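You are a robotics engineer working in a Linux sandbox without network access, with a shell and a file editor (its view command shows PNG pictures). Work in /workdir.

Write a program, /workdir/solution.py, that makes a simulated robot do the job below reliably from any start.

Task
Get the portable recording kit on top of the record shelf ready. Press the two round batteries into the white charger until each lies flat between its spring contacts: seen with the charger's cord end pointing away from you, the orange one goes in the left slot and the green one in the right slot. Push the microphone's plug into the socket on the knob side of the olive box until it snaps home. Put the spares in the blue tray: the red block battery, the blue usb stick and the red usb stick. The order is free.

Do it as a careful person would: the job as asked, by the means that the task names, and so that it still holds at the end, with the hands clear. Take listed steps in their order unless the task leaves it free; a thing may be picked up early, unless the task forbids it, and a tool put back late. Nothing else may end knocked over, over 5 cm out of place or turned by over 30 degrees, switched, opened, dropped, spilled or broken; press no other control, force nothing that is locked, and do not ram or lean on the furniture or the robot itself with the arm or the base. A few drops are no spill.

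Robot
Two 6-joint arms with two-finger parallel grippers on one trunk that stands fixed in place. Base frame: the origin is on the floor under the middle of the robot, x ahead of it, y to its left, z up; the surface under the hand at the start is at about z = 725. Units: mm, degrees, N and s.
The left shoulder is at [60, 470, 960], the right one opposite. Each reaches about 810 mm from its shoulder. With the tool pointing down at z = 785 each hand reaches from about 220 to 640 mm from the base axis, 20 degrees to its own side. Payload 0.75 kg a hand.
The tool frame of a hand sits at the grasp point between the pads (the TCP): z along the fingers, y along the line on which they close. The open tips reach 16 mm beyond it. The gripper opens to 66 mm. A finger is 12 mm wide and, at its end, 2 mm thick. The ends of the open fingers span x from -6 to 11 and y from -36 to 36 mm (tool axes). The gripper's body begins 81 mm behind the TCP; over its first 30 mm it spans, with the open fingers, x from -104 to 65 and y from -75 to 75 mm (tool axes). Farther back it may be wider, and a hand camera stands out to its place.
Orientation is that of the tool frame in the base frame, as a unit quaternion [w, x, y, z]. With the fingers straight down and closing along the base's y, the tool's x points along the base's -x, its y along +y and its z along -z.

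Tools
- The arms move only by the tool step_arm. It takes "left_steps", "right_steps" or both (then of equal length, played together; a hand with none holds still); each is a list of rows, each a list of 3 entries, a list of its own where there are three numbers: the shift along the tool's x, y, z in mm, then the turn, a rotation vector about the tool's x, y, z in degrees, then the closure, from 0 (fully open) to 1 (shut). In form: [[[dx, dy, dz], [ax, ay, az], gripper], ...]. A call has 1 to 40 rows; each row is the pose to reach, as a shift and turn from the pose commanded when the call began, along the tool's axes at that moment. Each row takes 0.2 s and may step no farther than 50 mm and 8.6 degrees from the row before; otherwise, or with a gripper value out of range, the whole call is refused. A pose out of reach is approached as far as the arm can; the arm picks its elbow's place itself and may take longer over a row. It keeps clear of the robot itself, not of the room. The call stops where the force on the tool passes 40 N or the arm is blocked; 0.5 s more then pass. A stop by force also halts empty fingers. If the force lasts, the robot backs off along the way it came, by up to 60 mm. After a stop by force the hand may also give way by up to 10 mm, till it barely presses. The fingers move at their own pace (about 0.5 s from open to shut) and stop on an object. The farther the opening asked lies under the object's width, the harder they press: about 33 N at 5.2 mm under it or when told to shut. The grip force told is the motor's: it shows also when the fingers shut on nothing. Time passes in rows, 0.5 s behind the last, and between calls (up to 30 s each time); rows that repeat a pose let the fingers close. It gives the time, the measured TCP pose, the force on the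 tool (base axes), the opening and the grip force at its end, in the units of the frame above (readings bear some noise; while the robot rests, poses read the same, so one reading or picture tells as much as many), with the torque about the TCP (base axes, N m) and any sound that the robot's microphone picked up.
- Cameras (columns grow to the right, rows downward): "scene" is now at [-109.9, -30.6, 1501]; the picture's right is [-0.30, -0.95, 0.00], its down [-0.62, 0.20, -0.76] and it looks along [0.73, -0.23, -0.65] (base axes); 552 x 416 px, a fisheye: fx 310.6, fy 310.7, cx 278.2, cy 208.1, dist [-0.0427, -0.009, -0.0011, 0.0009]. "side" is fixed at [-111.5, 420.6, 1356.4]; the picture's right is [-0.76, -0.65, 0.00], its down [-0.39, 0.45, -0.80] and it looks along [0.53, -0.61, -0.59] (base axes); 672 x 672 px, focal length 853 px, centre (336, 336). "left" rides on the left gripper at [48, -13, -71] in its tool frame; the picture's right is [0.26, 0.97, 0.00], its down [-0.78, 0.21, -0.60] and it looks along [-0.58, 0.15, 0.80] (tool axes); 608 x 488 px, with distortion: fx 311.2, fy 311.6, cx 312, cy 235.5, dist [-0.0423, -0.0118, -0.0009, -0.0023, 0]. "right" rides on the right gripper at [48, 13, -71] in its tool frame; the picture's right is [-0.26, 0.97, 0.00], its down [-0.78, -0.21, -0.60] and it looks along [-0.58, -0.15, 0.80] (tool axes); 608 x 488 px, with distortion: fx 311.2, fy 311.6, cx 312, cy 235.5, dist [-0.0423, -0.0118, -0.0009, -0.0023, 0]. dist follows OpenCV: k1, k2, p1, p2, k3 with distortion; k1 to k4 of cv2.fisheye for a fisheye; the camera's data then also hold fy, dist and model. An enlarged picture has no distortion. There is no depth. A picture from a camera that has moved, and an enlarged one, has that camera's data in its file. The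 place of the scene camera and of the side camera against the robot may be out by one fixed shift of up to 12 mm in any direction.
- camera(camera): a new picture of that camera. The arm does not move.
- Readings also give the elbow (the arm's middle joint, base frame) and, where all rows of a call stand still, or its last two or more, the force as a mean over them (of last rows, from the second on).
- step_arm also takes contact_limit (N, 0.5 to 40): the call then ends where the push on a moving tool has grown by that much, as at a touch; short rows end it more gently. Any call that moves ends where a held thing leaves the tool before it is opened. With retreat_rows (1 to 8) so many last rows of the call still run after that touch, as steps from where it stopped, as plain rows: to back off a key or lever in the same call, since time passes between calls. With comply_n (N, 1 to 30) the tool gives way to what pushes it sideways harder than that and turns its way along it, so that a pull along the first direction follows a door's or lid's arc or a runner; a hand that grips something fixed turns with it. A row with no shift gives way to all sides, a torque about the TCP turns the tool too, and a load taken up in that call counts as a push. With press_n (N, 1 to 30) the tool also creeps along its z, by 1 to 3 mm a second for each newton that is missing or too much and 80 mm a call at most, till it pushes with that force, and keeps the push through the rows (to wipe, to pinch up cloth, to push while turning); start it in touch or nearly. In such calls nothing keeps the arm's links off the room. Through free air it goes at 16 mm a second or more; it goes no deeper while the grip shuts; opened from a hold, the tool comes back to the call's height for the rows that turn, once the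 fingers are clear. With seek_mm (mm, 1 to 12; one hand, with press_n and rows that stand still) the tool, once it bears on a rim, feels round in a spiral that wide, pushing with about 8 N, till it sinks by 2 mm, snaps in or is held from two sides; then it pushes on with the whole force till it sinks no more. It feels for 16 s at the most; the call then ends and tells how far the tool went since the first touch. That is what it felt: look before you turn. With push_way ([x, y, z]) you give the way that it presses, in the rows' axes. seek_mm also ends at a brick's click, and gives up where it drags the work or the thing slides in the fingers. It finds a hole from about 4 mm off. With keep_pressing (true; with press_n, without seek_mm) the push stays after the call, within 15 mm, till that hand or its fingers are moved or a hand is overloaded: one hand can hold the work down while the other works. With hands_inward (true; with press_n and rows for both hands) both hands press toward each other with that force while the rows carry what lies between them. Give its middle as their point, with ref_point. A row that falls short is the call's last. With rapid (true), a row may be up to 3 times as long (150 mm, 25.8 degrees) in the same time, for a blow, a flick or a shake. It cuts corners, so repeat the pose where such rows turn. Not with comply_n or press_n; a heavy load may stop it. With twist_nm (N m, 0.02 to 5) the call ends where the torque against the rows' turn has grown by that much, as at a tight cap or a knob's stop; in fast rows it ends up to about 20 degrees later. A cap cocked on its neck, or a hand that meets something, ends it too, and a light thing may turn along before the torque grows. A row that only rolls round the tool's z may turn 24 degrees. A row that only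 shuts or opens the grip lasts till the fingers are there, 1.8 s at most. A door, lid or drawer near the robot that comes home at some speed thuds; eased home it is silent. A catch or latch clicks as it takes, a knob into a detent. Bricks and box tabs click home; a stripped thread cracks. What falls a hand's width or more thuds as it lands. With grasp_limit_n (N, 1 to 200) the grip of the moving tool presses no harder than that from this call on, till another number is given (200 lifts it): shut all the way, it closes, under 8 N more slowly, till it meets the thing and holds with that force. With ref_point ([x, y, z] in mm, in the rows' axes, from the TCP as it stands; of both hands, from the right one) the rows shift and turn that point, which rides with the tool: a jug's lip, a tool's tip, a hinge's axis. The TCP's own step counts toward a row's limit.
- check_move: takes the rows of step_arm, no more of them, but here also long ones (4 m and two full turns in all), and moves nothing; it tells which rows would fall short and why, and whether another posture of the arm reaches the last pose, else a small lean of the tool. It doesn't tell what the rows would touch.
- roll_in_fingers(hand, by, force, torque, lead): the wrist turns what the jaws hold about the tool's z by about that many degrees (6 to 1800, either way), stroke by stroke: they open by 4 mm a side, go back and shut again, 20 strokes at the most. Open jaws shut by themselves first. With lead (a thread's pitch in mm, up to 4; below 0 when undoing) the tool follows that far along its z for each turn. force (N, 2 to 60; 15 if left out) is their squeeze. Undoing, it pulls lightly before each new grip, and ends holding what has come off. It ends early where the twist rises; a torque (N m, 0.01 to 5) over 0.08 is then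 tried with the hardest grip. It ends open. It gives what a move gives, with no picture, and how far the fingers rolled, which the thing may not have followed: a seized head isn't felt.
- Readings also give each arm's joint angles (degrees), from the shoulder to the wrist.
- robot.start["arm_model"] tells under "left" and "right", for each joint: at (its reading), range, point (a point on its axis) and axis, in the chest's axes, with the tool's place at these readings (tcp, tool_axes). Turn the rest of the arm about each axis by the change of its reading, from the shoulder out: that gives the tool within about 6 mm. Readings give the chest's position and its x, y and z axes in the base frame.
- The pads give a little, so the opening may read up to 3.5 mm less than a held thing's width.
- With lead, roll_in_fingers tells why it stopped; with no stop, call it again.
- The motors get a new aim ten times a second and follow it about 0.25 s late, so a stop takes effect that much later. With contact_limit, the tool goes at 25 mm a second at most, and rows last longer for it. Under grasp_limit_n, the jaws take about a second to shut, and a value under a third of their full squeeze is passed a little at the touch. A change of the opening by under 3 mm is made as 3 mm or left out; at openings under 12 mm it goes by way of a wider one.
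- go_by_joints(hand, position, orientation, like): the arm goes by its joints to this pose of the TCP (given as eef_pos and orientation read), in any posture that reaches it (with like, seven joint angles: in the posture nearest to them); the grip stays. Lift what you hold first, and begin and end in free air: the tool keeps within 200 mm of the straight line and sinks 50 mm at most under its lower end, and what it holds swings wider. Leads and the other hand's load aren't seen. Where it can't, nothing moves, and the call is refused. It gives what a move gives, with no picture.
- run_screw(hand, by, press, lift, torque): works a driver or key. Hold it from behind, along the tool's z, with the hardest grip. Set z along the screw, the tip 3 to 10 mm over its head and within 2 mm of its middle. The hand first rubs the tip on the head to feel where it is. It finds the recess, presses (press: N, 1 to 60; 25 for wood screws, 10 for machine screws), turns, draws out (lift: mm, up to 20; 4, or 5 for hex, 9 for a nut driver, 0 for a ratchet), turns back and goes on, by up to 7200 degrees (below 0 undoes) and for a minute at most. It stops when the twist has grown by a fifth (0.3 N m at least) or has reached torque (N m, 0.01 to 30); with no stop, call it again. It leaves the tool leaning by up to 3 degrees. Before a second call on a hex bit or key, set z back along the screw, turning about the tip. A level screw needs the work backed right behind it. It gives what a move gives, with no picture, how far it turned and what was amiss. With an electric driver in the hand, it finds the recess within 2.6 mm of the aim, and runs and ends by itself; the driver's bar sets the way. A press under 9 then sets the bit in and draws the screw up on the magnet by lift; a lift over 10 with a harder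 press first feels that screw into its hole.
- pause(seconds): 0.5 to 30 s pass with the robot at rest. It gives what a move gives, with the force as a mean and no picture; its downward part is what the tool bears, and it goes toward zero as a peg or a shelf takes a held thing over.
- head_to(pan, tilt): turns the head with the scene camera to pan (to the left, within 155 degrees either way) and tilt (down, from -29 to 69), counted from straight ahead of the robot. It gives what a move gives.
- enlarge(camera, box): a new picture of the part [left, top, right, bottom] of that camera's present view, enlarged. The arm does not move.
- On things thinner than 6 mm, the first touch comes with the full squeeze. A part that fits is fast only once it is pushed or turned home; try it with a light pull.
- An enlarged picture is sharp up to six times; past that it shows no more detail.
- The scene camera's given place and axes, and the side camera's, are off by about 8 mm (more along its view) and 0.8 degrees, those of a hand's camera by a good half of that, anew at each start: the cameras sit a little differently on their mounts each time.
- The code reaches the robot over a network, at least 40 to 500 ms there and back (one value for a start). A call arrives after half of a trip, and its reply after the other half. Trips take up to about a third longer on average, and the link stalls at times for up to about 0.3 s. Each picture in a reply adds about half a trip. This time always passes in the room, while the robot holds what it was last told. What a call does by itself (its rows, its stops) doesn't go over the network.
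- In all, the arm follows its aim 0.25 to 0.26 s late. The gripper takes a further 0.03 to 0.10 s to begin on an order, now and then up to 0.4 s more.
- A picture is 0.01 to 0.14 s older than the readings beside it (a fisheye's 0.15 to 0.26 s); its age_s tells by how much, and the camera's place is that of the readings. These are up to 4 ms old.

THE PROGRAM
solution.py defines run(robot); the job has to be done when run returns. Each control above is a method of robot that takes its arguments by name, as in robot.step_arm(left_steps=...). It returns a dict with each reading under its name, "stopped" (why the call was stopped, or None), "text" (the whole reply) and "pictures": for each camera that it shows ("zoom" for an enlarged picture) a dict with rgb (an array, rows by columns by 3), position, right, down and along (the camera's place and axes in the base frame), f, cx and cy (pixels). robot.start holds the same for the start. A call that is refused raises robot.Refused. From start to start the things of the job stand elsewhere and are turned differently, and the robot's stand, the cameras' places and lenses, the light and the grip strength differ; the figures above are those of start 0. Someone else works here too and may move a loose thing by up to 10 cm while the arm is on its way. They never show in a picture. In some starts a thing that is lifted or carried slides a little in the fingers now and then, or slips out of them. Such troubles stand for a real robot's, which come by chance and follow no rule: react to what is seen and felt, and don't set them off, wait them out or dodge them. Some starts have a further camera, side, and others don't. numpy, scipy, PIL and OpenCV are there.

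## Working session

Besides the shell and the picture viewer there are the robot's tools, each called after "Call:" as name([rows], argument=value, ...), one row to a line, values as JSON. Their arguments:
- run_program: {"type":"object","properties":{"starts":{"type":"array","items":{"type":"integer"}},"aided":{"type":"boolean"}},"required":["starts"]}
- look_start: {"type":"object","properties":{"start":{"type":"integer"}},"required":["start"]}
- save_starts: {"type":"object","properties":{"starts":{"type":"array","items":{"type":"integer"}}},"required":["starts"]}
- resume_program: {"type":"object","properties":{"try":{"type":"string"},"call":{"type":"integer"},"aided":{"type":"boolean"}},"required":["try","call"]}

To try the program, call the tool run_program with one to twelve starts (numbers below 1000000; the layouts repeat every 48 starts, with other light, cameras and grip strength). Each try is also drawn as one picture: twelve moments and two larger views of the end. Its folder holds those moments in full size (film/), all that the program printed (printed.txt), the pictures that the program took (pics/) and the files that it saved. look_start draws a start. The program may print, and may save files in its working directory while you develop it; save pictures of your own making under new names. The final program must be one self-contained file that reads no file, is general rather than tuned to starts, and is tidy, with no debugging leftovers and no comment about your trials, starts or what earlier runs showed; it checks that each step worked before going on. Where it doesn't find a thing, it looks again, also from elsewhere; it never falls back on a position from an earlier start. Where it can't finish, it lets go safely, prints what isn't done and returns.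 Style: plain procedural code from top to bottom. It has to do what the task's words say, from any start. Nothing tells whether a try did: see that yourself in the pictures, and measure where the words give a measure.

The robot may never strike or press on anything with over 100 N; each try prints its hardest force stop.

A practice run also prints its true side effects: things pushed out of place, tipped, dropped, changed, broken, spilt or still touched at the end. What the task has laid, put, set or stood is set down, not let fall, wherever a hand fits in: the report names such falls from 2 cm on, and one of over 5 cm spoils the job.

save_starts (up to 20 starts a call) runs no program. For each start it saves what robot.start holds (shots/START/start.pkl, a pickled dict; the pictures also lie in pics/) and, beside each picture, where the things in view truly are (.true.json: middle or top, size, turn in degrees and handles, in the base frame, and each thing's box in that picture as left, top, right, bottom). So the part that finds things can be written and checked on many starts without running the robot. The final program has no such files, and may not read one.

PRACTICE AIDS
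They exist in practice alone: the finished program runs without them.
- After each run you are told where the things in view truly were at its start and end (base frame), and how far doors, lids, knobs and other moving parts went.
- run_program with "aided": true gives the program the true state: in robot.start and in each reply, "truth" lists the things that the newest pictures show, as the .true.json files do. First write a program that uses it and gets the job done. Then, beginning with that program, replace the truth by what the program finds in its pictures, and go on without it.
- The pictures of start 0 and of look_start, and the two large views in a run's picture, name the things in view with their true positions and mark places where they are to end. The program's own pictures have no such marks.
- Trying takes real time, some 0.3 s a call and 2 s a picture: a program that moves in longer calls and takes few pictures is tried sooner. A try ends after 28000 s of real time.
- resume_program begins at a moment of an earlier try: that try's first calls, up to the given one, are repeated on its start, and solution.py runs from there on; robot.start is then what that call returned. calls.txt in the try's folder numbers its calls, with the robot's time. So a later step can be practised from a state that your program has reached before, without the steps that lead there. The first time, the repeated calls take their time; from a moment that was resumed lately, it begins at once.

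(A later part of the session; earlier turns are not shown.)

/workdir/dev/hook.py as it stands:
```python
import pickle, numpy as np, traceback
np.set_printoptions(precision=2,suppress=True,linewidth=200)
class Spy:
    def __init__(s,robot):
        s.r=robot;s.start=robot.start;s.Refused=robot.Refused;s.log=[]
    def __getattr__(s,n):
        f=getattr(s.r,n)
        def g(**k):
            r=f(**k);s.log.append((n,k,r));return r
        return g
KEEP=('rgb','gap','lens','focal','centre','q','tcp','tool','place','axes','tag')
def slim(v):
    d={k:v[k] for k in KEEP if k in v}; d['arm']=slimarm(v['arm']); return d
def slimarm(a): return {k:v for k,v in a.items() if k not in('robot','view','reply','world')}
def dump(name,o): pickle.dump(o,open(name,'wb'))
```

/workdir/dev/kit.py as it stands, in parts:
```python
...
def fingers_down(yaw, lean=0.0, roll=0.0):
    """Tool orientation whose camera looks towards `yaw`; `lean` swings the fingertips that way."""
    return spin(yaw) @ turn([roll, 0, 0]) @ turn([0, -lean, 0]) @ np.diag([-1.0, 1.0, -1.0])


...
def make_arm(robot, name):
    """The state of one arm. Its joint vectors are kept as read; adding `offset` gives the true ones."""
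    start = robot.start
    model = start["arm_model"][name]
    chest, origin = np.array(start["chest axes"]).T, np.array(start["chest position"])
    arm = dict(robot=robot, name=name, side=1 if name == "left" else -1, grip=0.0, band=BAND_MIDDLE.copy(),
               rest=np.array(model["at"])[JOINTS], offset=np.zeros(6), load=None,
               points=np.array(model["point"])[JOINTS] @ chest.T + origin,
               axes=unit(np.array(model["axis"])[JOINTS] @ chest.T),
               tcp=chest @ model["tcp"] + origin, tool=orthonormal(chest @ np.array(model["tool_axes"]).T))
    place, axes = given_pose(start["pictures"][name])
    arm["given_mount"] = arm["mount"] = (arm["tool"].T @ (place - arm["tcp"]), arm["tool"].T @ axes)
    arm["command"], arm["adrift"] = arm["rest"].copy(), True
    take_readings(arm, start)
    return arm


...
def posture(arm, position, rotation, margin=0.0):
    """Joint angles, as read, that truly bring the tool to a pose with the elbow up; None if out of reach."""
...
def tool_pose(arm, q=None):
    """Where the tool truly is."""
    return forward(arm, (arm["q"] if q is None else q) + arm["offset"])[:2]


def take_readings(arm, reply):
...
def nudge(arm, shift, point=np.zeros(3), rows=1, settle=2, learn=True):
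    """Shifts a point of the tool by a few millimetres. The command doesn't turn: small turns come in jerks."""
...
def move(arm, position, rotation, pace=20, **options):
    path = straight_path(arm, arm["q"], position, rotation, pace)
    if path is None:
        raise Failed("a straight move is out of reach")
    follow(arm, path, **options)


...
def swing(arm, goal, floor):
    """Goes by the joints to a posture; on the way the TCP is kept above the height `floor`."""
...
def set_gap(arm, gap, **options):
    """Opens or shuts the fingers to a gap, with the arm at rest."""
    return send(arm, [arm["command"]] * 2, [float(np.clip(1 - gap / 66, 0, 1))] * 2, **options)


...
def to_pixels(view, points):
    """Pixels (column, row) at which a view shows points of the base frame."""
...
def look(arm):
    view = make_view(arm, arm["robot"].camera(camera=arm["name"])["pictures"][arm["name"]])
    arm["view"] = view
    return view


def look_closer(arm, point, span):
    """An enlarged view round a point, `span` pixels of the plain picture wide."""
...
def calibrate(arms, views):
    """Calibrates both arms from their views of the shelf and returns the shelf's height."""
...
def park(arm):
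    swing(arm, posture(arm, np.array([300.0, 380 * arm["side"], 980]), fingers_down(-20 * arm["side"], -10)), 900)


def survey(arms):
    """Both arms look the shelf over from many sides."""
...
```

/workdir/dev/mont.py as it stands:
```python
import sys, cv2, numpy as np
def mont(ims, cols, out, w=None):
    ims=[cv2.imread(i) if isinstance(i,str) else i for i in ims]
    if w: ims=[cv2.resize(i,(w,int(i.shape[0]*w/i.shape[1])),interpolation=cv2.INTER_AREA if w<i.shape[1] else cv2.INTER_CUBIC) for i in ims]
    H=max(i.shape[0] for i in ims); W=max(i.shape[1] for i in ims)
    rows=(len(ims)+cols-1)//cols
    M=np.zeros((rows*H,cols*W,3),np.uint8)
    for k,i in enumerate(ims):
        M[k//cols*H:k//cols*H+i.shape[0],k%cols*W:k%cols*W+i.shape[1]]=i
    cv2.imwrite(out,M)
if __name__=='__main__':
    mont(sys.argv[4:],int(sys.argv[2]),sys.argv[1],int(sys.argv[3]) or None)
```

View /workdir/start0/pics/000_scene.png

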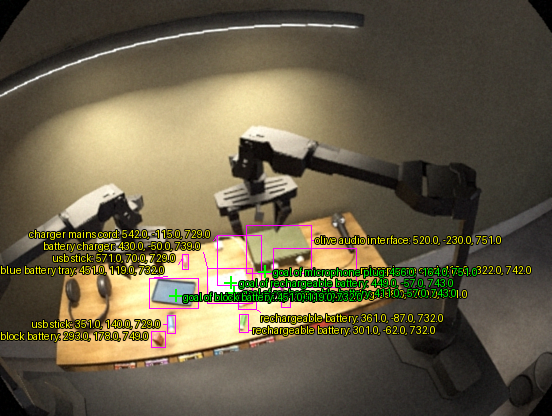

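View /workdir/start0/pics/000_side.png

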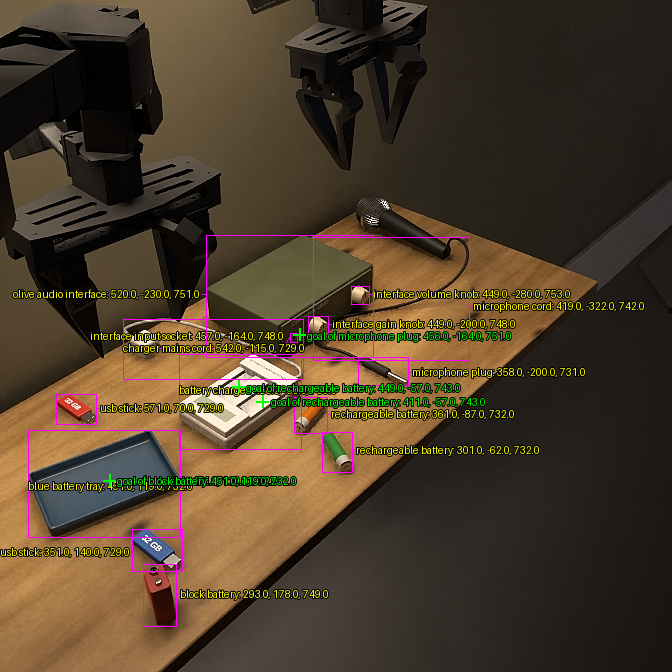

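```bash
cd /workdir; python3 - <<'E'
import pickle,cv2,sys
sys.path.insert(0,'dev')
from mont import mont
h,views,ex,arms,truth=pickle.load(open('runs/005_start0/data.pkl','rb'))
print(h,len(ex))
for t in truth: print(t)
mont([v['rgb'][...,::-1].copy() for v in ex[:6]],2,'view/ex.png',700)
mont([v['rgb'][...,::-1].copy() for v in ex[6:10]],2,'view/ex2.png',700)
print([v['rgb'].shape for v in ex])
E
```

```text
724.4958657299823 14
{'name': 'rechargeable battery', 'centre': [361.0, -87.0, 732.0], 'size': [50.0, 14.0, 14.0], 'yaw': 101.0, 'tilt': 0, 'foot_top_z': [725.0, 739.0]}
{'name': 'first charger slot', 'top': [449.0, -57.0, 743.0], 'size': [53.0, 17.0], 'yaw': 90.0}
{'name': 'rechargeable battery', 'centre': [301.0, -62.0, 732.0], 'size': [50.0, 14.0, 14.0], 'yaw': 154.0, 'tilt': 0, 'foot_top_z': [725.0, 739.0]}
{'name': 'second charger slot', 'top': [411.0, -57.0, 743.0], 'size': [53.0, 17.0], 'yaw': 90.0}
{'name': 'usb stick', 'centre': [351.0, 140.0, 729.0], 'size': [18.0, 8.0, 42.0], 'yaw': 90.0, 'tilt': 90, 'foot_top_z': [725.0, 733.0]}
{'name': 'blue battery tray', 'centre': [451.0, 119.0, 732.0], 'size': [130.0, 85.0, 14.0], 'yaw': -109.0, 'tilt': 0, 'foot_top_z': [725.0, 739.0]}
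{'name': 'usb stick', 'centre': [571.0, 70.0, 729.0], 'size': [18.0, 8.0, 42.0], 'yaw': 90.0, 'tilt': 90, 'foot_top_z': [725.0, 733.0]}
{'name': 'block battery', 'centre': [293.0, 178.0, 749.0], 'size': [26.0, 18.0, 48.0], 'yaw': -24.0, 'tilt': 0, 'foot_top_z': [725.0, 773.0]}
{'name': 'microphone plug', 'centre': [358.0, -200.0, 731.0], 'size': [12.0, 12.0, 36.0], 'yaw': 90.0, 'tilt': 90, 'foot_top_z': [725.0, 737.0]}
{'name': 'interface input socket', 'centre': [457.0, -164.0, 748.0], 'size': [13.0, 13.0, 3.0], 'yaw': -90.0, 'tilt': 90, 'foot_top_z': [741.0, 755.0]}
{'name': 'battery charger', 'centre': [430.0, -50.0, 739.0], 'size': [76.0, 116.0, 29.0], 'yaw': 180.0, 'tilt': 0, 'foot_top_z': [725.0, 754.0]}
{'name': 'interface gain knob', 'centre': [449.0, -200.0, 748.0], 'handles': [[447.0, -200.0, 748.0]], 'moves': 'turns', 'axis': [1.0, 0.0, -0.01], 'pivot': [457.0, -200.0, 748.0], 'now': 135.0, 'shut_open': [0.0, 270.0]}
{'name': 'interface volume knob', 'centre': [449.0, -280.0, 753.0], 'handles': [[447.0, -280.0, 753.0]], 'moves': 'turns', 'axis': [1.0, 0.0, -0.01], 'pivot': [457.0, -280.0, 753.0], 'now': 135.0, 'shut_open': [0.0, 270.0]}
{'name': 'olive audio interface', 'centre': [520.0, -230.0, 751.0], 'size': [178.0, 124.0, 52.0], 'yaw': -90.0, 'tilt': 0, 'foot_top_z': [725.0, 778.0]}
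{'name': 'microphone cord', 'centre': [419.0, -322.0, 742.0], 'corners': [[387.0, -429.0, 773.0], [442.0, -461.0, 736.0], [453.0, -196.0, 727.0], [380.0, -200.0, 730.0]], 'top_z': 776.0}
{'name': 'charger mains cord', 'centre': [542.0, -115.0, 729.0], 'corners': [[420.0, -106.0, 735.0], [424.0, -141.0, 728.0], [641.0, -90.0, 727.0], [640.0, -54.0, 734.0]], 'top_z': 735.0}
[(488, 608, 3), (486, 608, 3), (488, 608, 3), (486, 608, 3), (488, 608, 3), (486, 608, 3), (488, 608, 3), (488, 608, 3), (488, 608, 3), (488, 608, 3), (488, 608, 3), (488, 608, 3), (488, 608, 3), (488, 608, 3)]
```

View /workdir/view/ex.png

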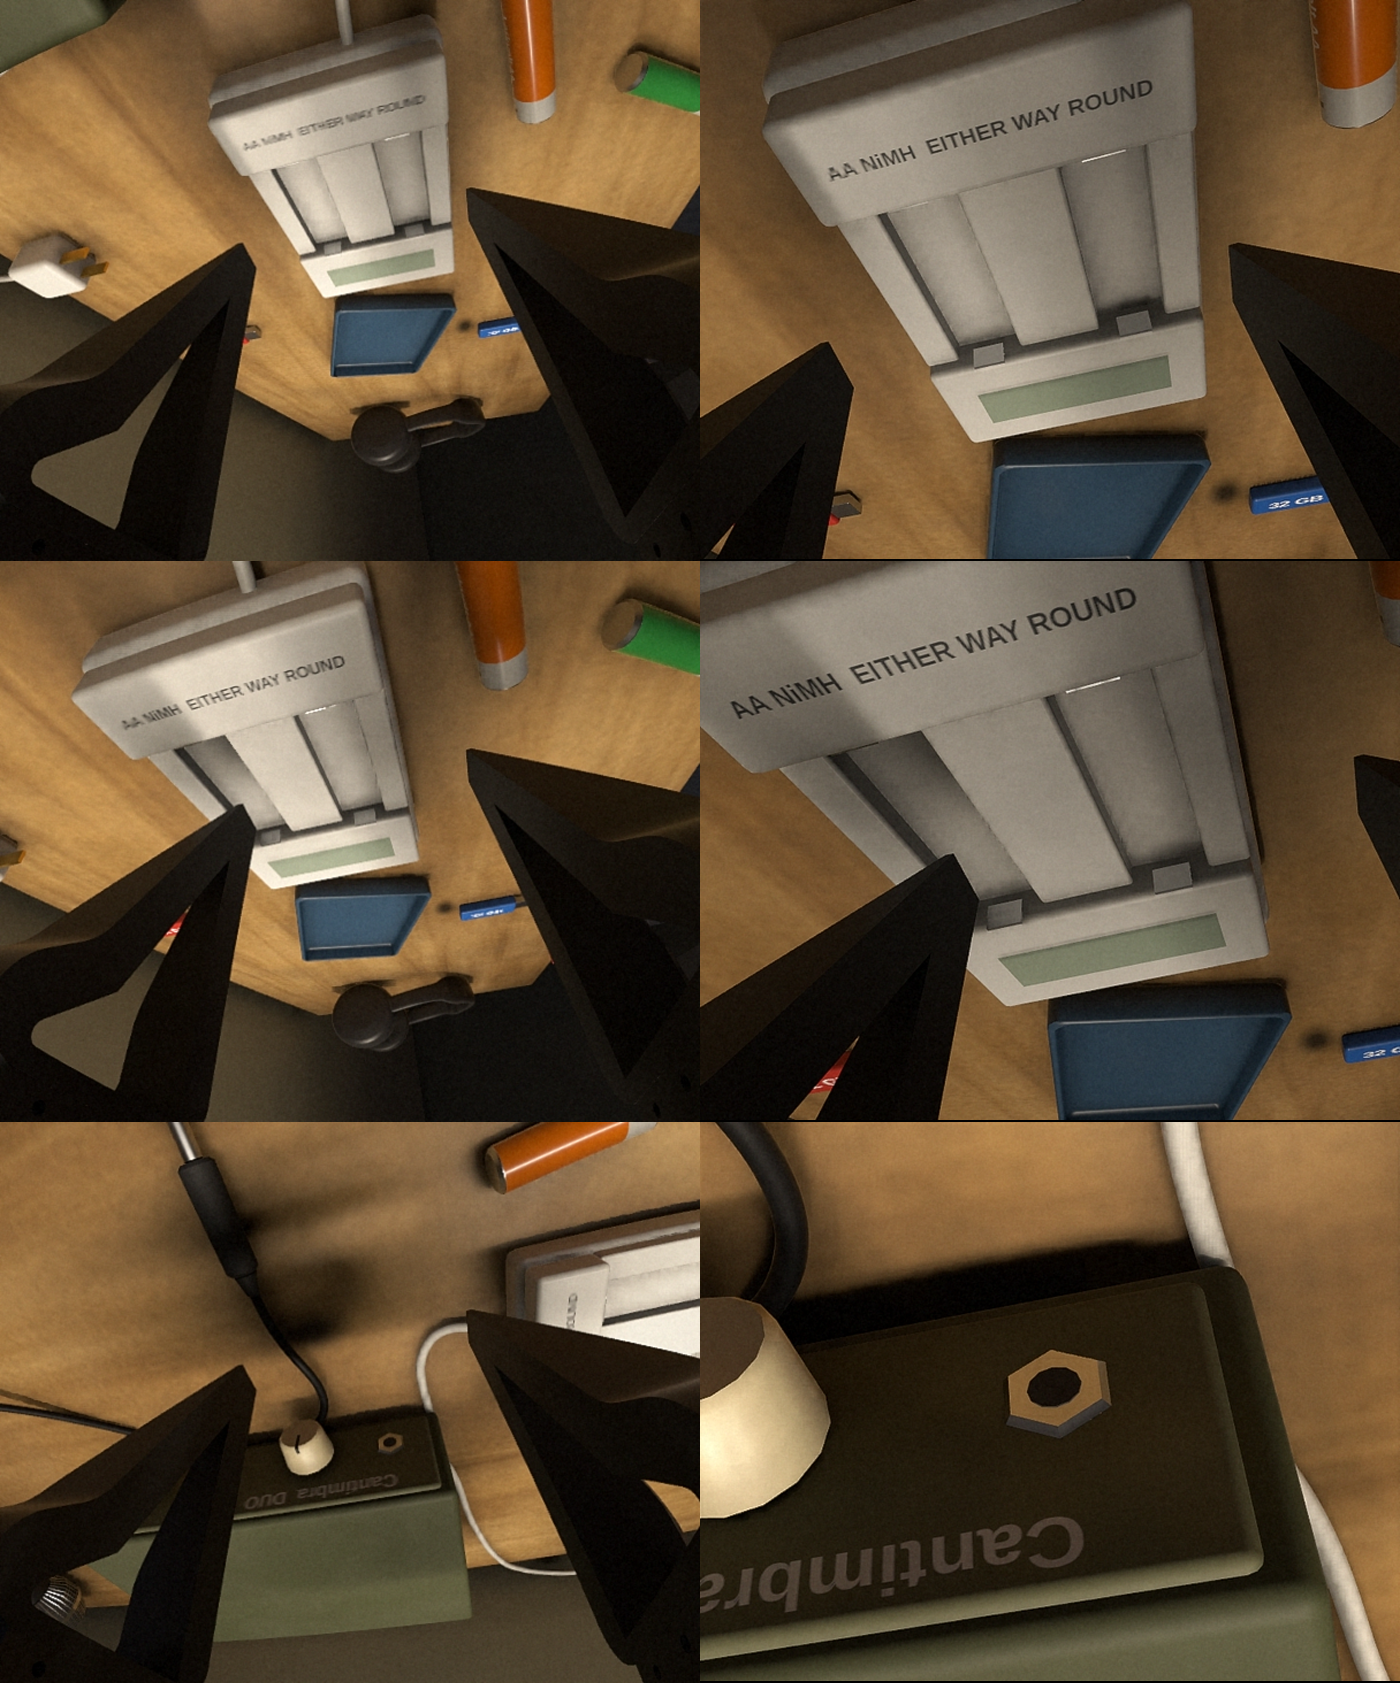

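View /workdir/view/ex2.png

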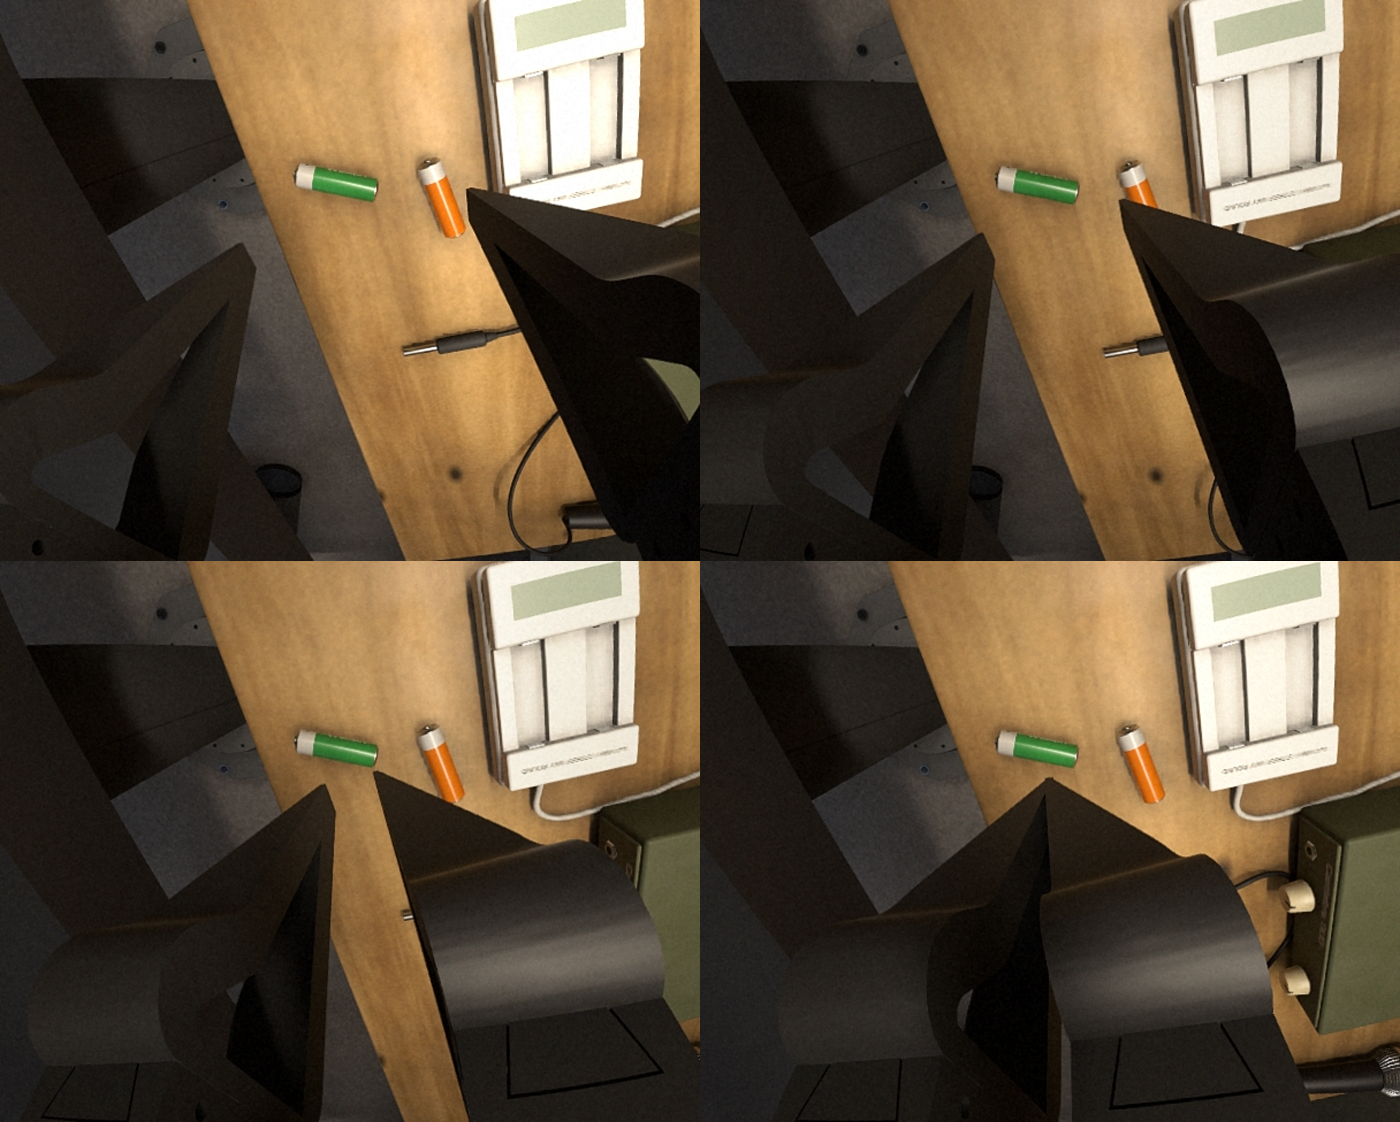

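```bash
cd /workdir; cat > dev/t11.py <<'E'
import pickle,cv2,sys
sys.path.insert(0,'dev')
from mont import mont
from kit import *
np.set_printoptions(precision=2,suppress=True,linewidth=200)
ims=[]
for s in (0,14,9):
    h,views,ex,arms,truth=pickle.load(open(f'runs/005_start{s}/data.pkl','rb'))
    for v in [ex[6],ex[8],ex[10],ex[12]]:
        a=v['arm'];g=v['gap']
        print(s,a['name'],g,a['mount'][0]-a['given_mount'][0])
        im=v['rgb'][...,::-1].copy()
        im=np.clip((im/255.)**0.6*255,0,255).astype(np.uint8)
        K=4
        im=cv2.resize(im,None,fx=K,fy=K,interpolation=cv2.INTER_CUBIC)
        for sg in(-1,1):
            for x in(-6,0,6):
                for z,c in((16,(0,0,255)),(0,(0,255,0))):
                    p=to_pixels(v,v['tcp']+v['tool']@np.array([x,sg*g/2,z]))
                    cv2.circle(im,tuple(int(t) for t in (p+.5)*K),3,c,-1)
        ims.append(im[130*K:300*K,170*K:440*K])
mont(ims,3,'view/a.png',600)
E
python3 dev/t11.py
```

```text
0 right 65.9 [ 7.22  2.37 -2.91]
0 right 14.0 [ 7.22  2.37 -2.91]
0 left 65.9 [ 0.73 -5.46  2.39]
0 left 14.0 [ 0.73 -5.46  2.39]
14 right 65.9 [-8.73 -6.19  8.6 ]
14 right 14.0 [-8.73 -6.19  8.6 ]
14 left 65.9 [-0.22 -4.24 -1.15]
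14 left 14.0 [-0.22 -4.24 -1.15]
9 right 65.9 [ 5.48  0.55 -4.91]
9 right 14.0 [ 5.48  0.55 -4.91]
9 left 65.9 [ 5.8  -2.13 -6.38]
9 left 14.0 [ 5.8  -2.13 -6.38]
```

View /workdir/view/a.png

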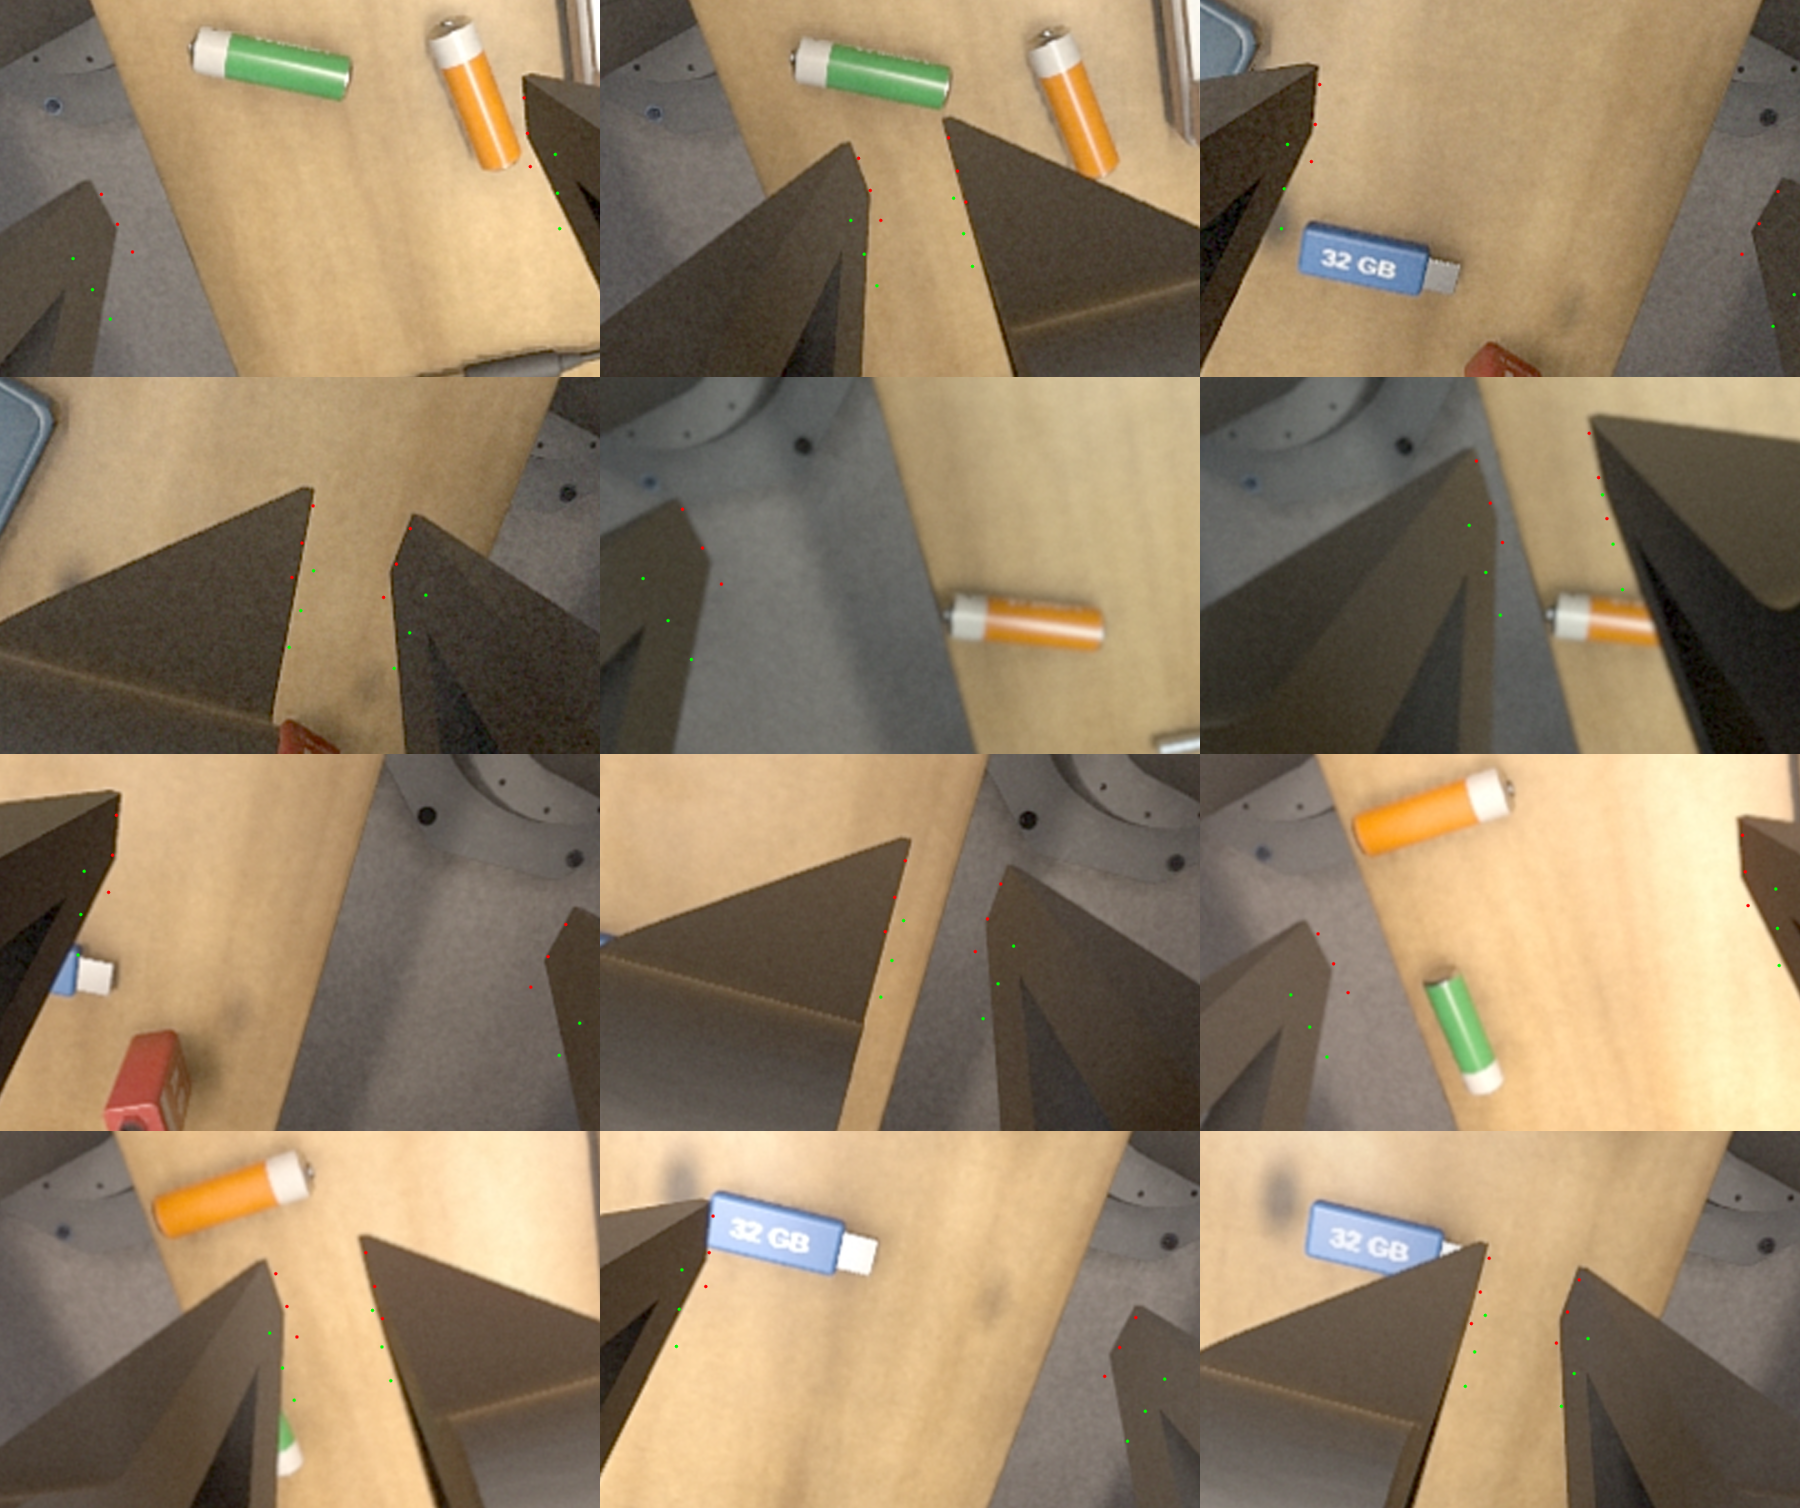

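```bash
cd /workdir; ls runs/005_start0; tail -5 runs/005_start0/calls.txt | cut -c1-200; python3 - <<'E'
import pickle,numpy as np
h,views,ex,arms,truth=pickle.load(open('runs/005_start0/data.pkl','rb'))
for a in arms: print(a.keys(), a['command'],a['q'],a['grip'])
E
python3 - <<'E'
import pickle,cv2,sys
sys.path.insert(0,'/workdir/dev')
from kit import *
from mont import mont
h,views,ex,arms,truth=pickle.load(open('/workdir/runs/005_start0/data.pkl','rb'))
ims=[]
for v in views+ex[:7]:
    for c in ([449,-30,746],[449,-84,746]):
        p=to_pixels(v,np.array(c,float)); d=np.linalg.norm(v['place']-c)
        if 30<p[0]<580 and 30<p[1]<460 and d<260: print(len(ims),c,p.round(),round(d),(v['place']-c).round())
E
```

```text
calls.txt
data.pkl
film
film.png
pics
printed.txt
solution.py
92 175.3 s camera
93 176.7 s step_arm
94 176.9 s camera
95 178.6 s step_arm
96 185.2 s step_arm
dict_keys(['name', 'side', 'grip', 'lead', 'rest', 'offset', 'load', 'points', 'axes', 'tcp', 'tool', 'given_mount', 'mount', 'q', 'command', 'way', 'gap', 'force']) [ 20.12021506 -11.94718739 118.06875081   1.22012369  82.57308977
   3.29628979] [ 19.98199646 -11.33998385 117.88872678   1.98640267  82.32304771
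   3.00000621] 0.0
dict_keys(['name', 'side', 'grip', 'lead', 'rest', 'offset', 'load', 'points', 'axes', 'tcp', 'tool', 'given_mount', 'mount', 'q', 'command', 'way', 'gap', 'force']) [ 20.37809877 -12.23911943 118.64979753  -0.60296592  82.38568987
   5.03257006] [ 2.05978703e+01 -1.16476197e+01  1.18597250e+02 -1.65691378e-03
  8.18345190e+01  5.30000759e+00] 0.0
0 [449, -84, 746] [482.  43.] 180 [-40.  24. 174.]
0 [449, -30, 746] [493. 235.] 260 [-95. -12. 241.]
0 [449, -30, 746] [426. 204.] 254 [-143. -135.  161.]
0 [449, -84, 746] [361. 216.] 230 [-143.  -81.  161.]
0 [449, -84, 746] [291. 318.] 243 [ -88. -139.  179.]
0 [449, -30, 746] [176. 218.] 235 [  25. -142.  185.]
0 [449, -84, 746] [207. 154.] 207 [ 25. -88. 185.]
0 [449, -84, 746] [265. 139.] 251 [ 29. -94. 231.]
0 [449, -30, 746] [288. 213.] 168 [ -35. -125.  107.]
0 [449, -84, 746] [247. 132.] 133 [-35. -71. 107.]
0 [449, -30, 746] [249. 304.] 168 [ -35. -125.  107.]
0 [449, -84, 746] [176. 159.] 133 [-35. -71. 107.]
0 [449, -30, 746] [236. 237.] 147 [ -55. -107.   85.]
0 [449, -84, 746] [164. 147.] 114 [-55. -53.  85.]
0 [449, -30, 746] [265. 301.] 147 [ -55. -107.   85.]
0 [449, -84, 746] [135. 139.] 114 [-55. -53.  85.]
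0 [449, -84, 746] [503. 234.] 167 [-105.  -65.  113.]
0 [449, -30, 746] [527.  47.] 230 [-115.   13.  199.]
0 [449, -84, 746] [527. 142.] 239 [-115.   67.  199.]
```

```bash
cd /workdir; cat >> dev/hook.py <<'E'

def load_arms(robot,saved):
    from kit import take_readings
    arms=[]
    for a in saved:
        a=dict(a);a['robot']=robot;take_readings(a,robot.start);arms.append(a)
    return arms
def save_state(arms,extra=None,name='state.pkl'):
    dump(name,([slimarm(a) for a in arms],extra))
def truth(reply,name):
    return [t for t in reply.get('truth',[]) if name in t['name']]
E
cat > solution.py <<'E'
import sys
sys.path.insert(0,'/workdir/dev')
from kit import *
from hook import *
def run(robot):
    arms=[make_arm(robot,n) for n in('left','right')]
    views=survey(arms)
    h=calibrate(arms,views)
    print(h)
    arm=arms[1];ex=[]
    for p,yaw,lean,tg in (([440,-50,790],90,15,[449,-31,746]),([411,-40,775],90,0,[411,-31,746]),([411,-65,780],-90,0,[411,-83,746]),([400,-60,775],0,0,[411,-83,746]),([400,-30,775],0,0,[411,-31,746])):
        R=fingers_down(yaw,lean);p=np.array(p,float)
        swing(arm,posture(arm,p+[0,0,50],R),820);move(arm,p,R)
        ex.append(look(arm));ex.append(look_closer(arm,np.array(tg,float),100))
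        move(arm,p+[0,0,50],R)
    park(arm)
    save_state(arms,(h,[slim(v) for v in views],[slim(v) for v in ex]))
E
```

```text
(no output)
```

Call:
run_program(starts=[0], aided=true)

```text
start 0: the program ran to its end; ended at 158 s after 75 calls; force stops 0; side effects: none; picture: runs/009_start0/film.png
truly, at the start (base frame, mm): rechargeable battery middle [361.0, -87.0, 732.0], turned 101.0 degrees; first charger slot top [449.0, -57.0, 743.0], turned 90.0 degrees; rechargeable battery middle [301.0, -62.0, 732.0], turned 154.0 degrees; second charger slot top [411.0, -57.0, 743.0], turned 90.0 degrees; usb stick middle [351.0, 140.0, 729.0], turned 90.0 degrees; blue battery tray middle [451.0, 119.0, 732.0], turned -109.0 degrees; usb stick middle [571.0, 70.0, 729.0], turned 90.0 degrees; block battery middle [293.0, 178.0, 749.0], turned -24.0 degrees; microphone plug middle [358.0, -200.0, 731.0], turned 90.0 degrees; interface input socket middle [457.0, -164.0, 748.0], turned -90.0 degrees; battery charger middle [430.0, -50.0, 739.0], turned 180.0 degrees; interface gain knob middle [449.0, -200.0, 748.0], turned to 135.0 degrees (shut 0.0, open 270.0); interface volume knob middle [449.0, -280.0, 753.0], turned to 135.0 degrees (shut 0.0, open 270.0); olive audio interface middle [520.0, -230.0, 751.0], turned -90.0 degrees; microphone cord middle [419.0, -322.0, 742.0]; charger mains cord middle [542.0, -115.0, 729.0]
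truly, at the end (base frame, mm): rechargeable battery middle [361.0, -87.0, 732.0], turned 101.0 degrees; first charger slot top [449.0, -57.0, 743.0], turned 90.0 degrees; rechargeable battery middle [301.0, -62.0, 732.0], turned 154.0 degrees; second charger slot top [411.0, -57.0, 743.0], turned 90.0 degrees; usb stick middle [351.0, 140.0, 729.0], turned 90.0 degrees; blue battery tray middle [451.0, 119.0, 732.0], turned -109.0 degrees; usb stick middle [571.0, 70.0, 729.0], turned 90.0 degrees; block battery middle [293.0, 178.0, 749.0], turned -24.0 degrees; microphone plug middle [358.0, -200.0, 731.0], turned 90.0 degrees; interface input socket middle [457.0, -164.0, 748.0], turned -90.0 degrees; microphone cord middle [419.0, -322.0, 742.0]; headphones middle [450.0, 410.0, 762.0], turned 90.0 degrees; interface volume knob middle [449.0, -280.0, 753.0], turned to 135.0 degrees (shut 0.0, open 270.0); interface gain knob middle [449.0, -200.0, 748.0], turned to 135.0 degrees (shut 0.0, open 270.0); microphone middle [521.0, -465.0, 744.0], turned 87.0 degrees; olive audio interface middle [520.0, -230.0, 751.0], turned -90.0 degrees
truly, parts that move: interface gain knob turns from 0 (shut) to 270 (open) degrees: 135 at the start, 135 to 135 on the way, 135 at the end; interface volume knob turns from 0 (shut) to 270 (open) degrees: 135 at the start, 135 to 135 on the way, 135 at the end
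calibration: 57 pairs of views agree within 0.31 mm
calibration: 186 pairs of views agree within 0.29 mm
calibration: 183 pairs of views agree within 0.28 mm
725.1039247504084
```

```bash
cd /workdir; python3 - <<'E'
import pickle,cv2,sys
sys.path.insert(0,'/workdir/dev')
from kit import *
from mont import mont
arms,(h,views,ex)=pickle.load(open('/workdir/runs/009_start0/state.pkl','rb'))
g=lambda v:np.clip((v['rgb'][...,::-1]/255.)**0.8*255,0,255).astype(np.uint8)
mont([g(v) for v in ex[1::2]]+[g(ex[6])],3,'view/a.png',600)
E
```

```text
(no output)
```

View /workdir/view/a.png

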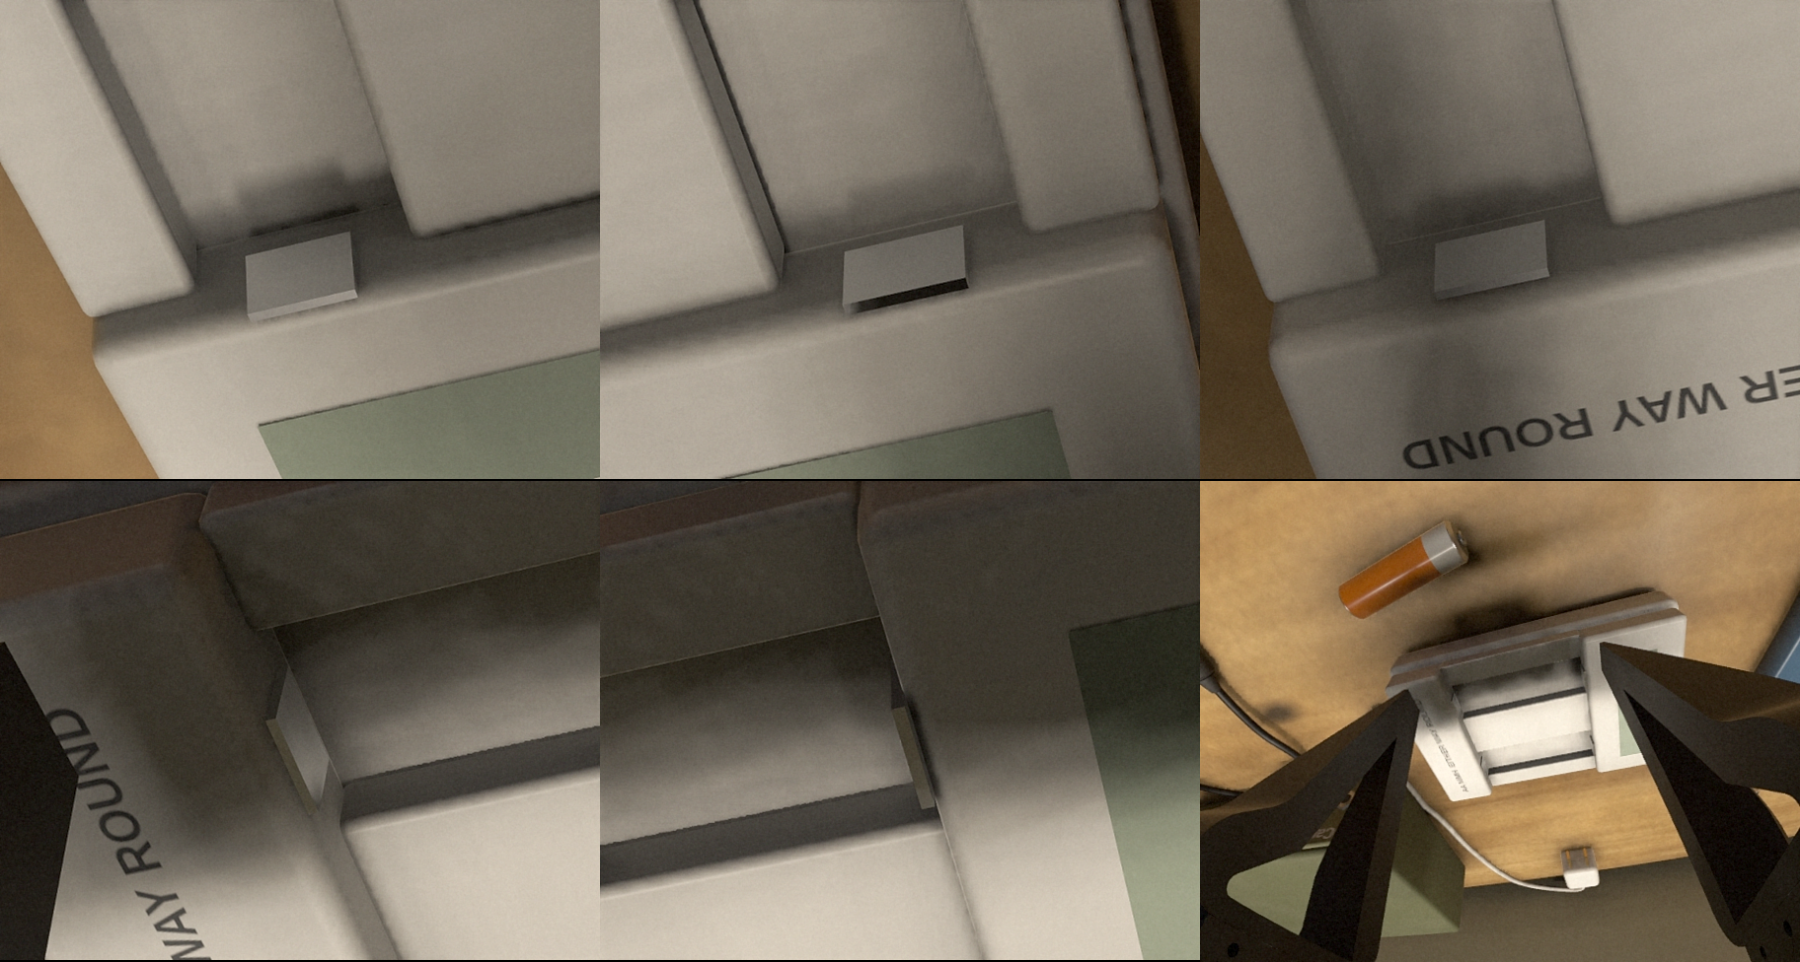

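```bash
cd /workdir; cat > dev/xp.py <<'E'
from kit import *
from hook import *
import cv2
N=[0]
def side(robot,point,span=120,tag=''):
    P=SIDE
    l=(np.array(point)-P['position']);u=P['f']*l@P['right']/(l@P['along'])+P['cx'];v=P['f']*l@P['down']/(l@P['along'])+P['cy']
    r=robot.enlarge(camera='side',box=[int(u-span/2),int(v-span/2),int(u+span/2),int(v+span/2)])
    im=r['pictures']['zoom']['rgb'][...,::-1].copy();cv2.putText(im,tag,(10,30),0,1,(0,255,255),2)
    cv2.imwrite(f's{N[0]:02d}.png',im);N[0]+=1
    return r
def keep(v,tag=''):
    im=v['rgb'][...,::-1].copy();cv2.putText(im,tag,(10,30),0,1,(0,255,255),2);cv2.imwrite(f's{N[0]:02d}.png',im);N[0]+=1
def use_start(s):
    global SIDE
    SIDE=pickle.load(open(f'/workdir/shots/{s}/start.pkl','rb'))['pictures']['side']
def at(arm,point):
    p,R=tool_pose(arm);return p+R@point
def servo(arm,point,goal,tol=0.7,tries=8,gain=0.8):
    for k in range(tries):
        e=goal-at(arm,point)
        print('   servo',e)
        if np.linalg.norm(e)<tol: return
        nudge(arm,e*gain,point)
def tr(r,name,near):
    L=truth(r,name)
    if not L: return None
    t=min(L,key=lambda t:np.linalg.norm(np.array(t.get('centre',t.get('top')))-near));return t.get('centre'),t.get('yaw'),t.get('tilt')
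E
cat > solution.py <<'E'
import sys
sys.path.insert(0,'/workdir/dev')
from xp import *
def run(robot):
    use_start(0)
    saved,(h,_,_)=pickle.load(open('/workdir/runs/009_start0/state.pkl','rb'))
    arms=load_arms(robot,saved);arm=arms[1];ex=[]
    G=np.array([4.5,0,13.5]);b=np.array([301,-62,732.]);R=fingers_down(154)
    swing(arm,posture(arm,b-R@G+[0,0,60],R),820);set_gap(arm,34)
    ex.append(look(arm));keep(ex[-1])
    move(arm,b-R@G+[0,0,8],R);servo(arm,G,b+[0,0,5],1.5);servo(arm,G,b)
    side(robot,b,tag='pre')
    r=set_gap(arm,0);r=set_gap(arm,0);print(r['text']);print(at(arm,G));print(r.keys())
    r=side(robot,b,tag='grip');print(tr(r,'rechar',b))
    move(arm,b-R@G+[0,0,70],R);print(arm['gap'])
    s=np.array([411,-57,743.]);R=fingers_down(90)
    move(arm,s-R@G+[0,0,60],R)
    ex.append(look(arm));keep(ex[-1])
    move(arm,s-R@G+[0,0,24],R);servo(arm,G,s+[0,0,20])
    ex.append(look(arm));keep(ex[-1]);ex.append(look_closer(arm,at(arm,G),200));keep(ex[-1])
    r=side(robot,s,tag='hover');print(tr(r,'rechar',s),at(arm,G))
    save_state(arms,(h,None,[slim(v) for v in ex]))
E
```

```text
(no output)
```

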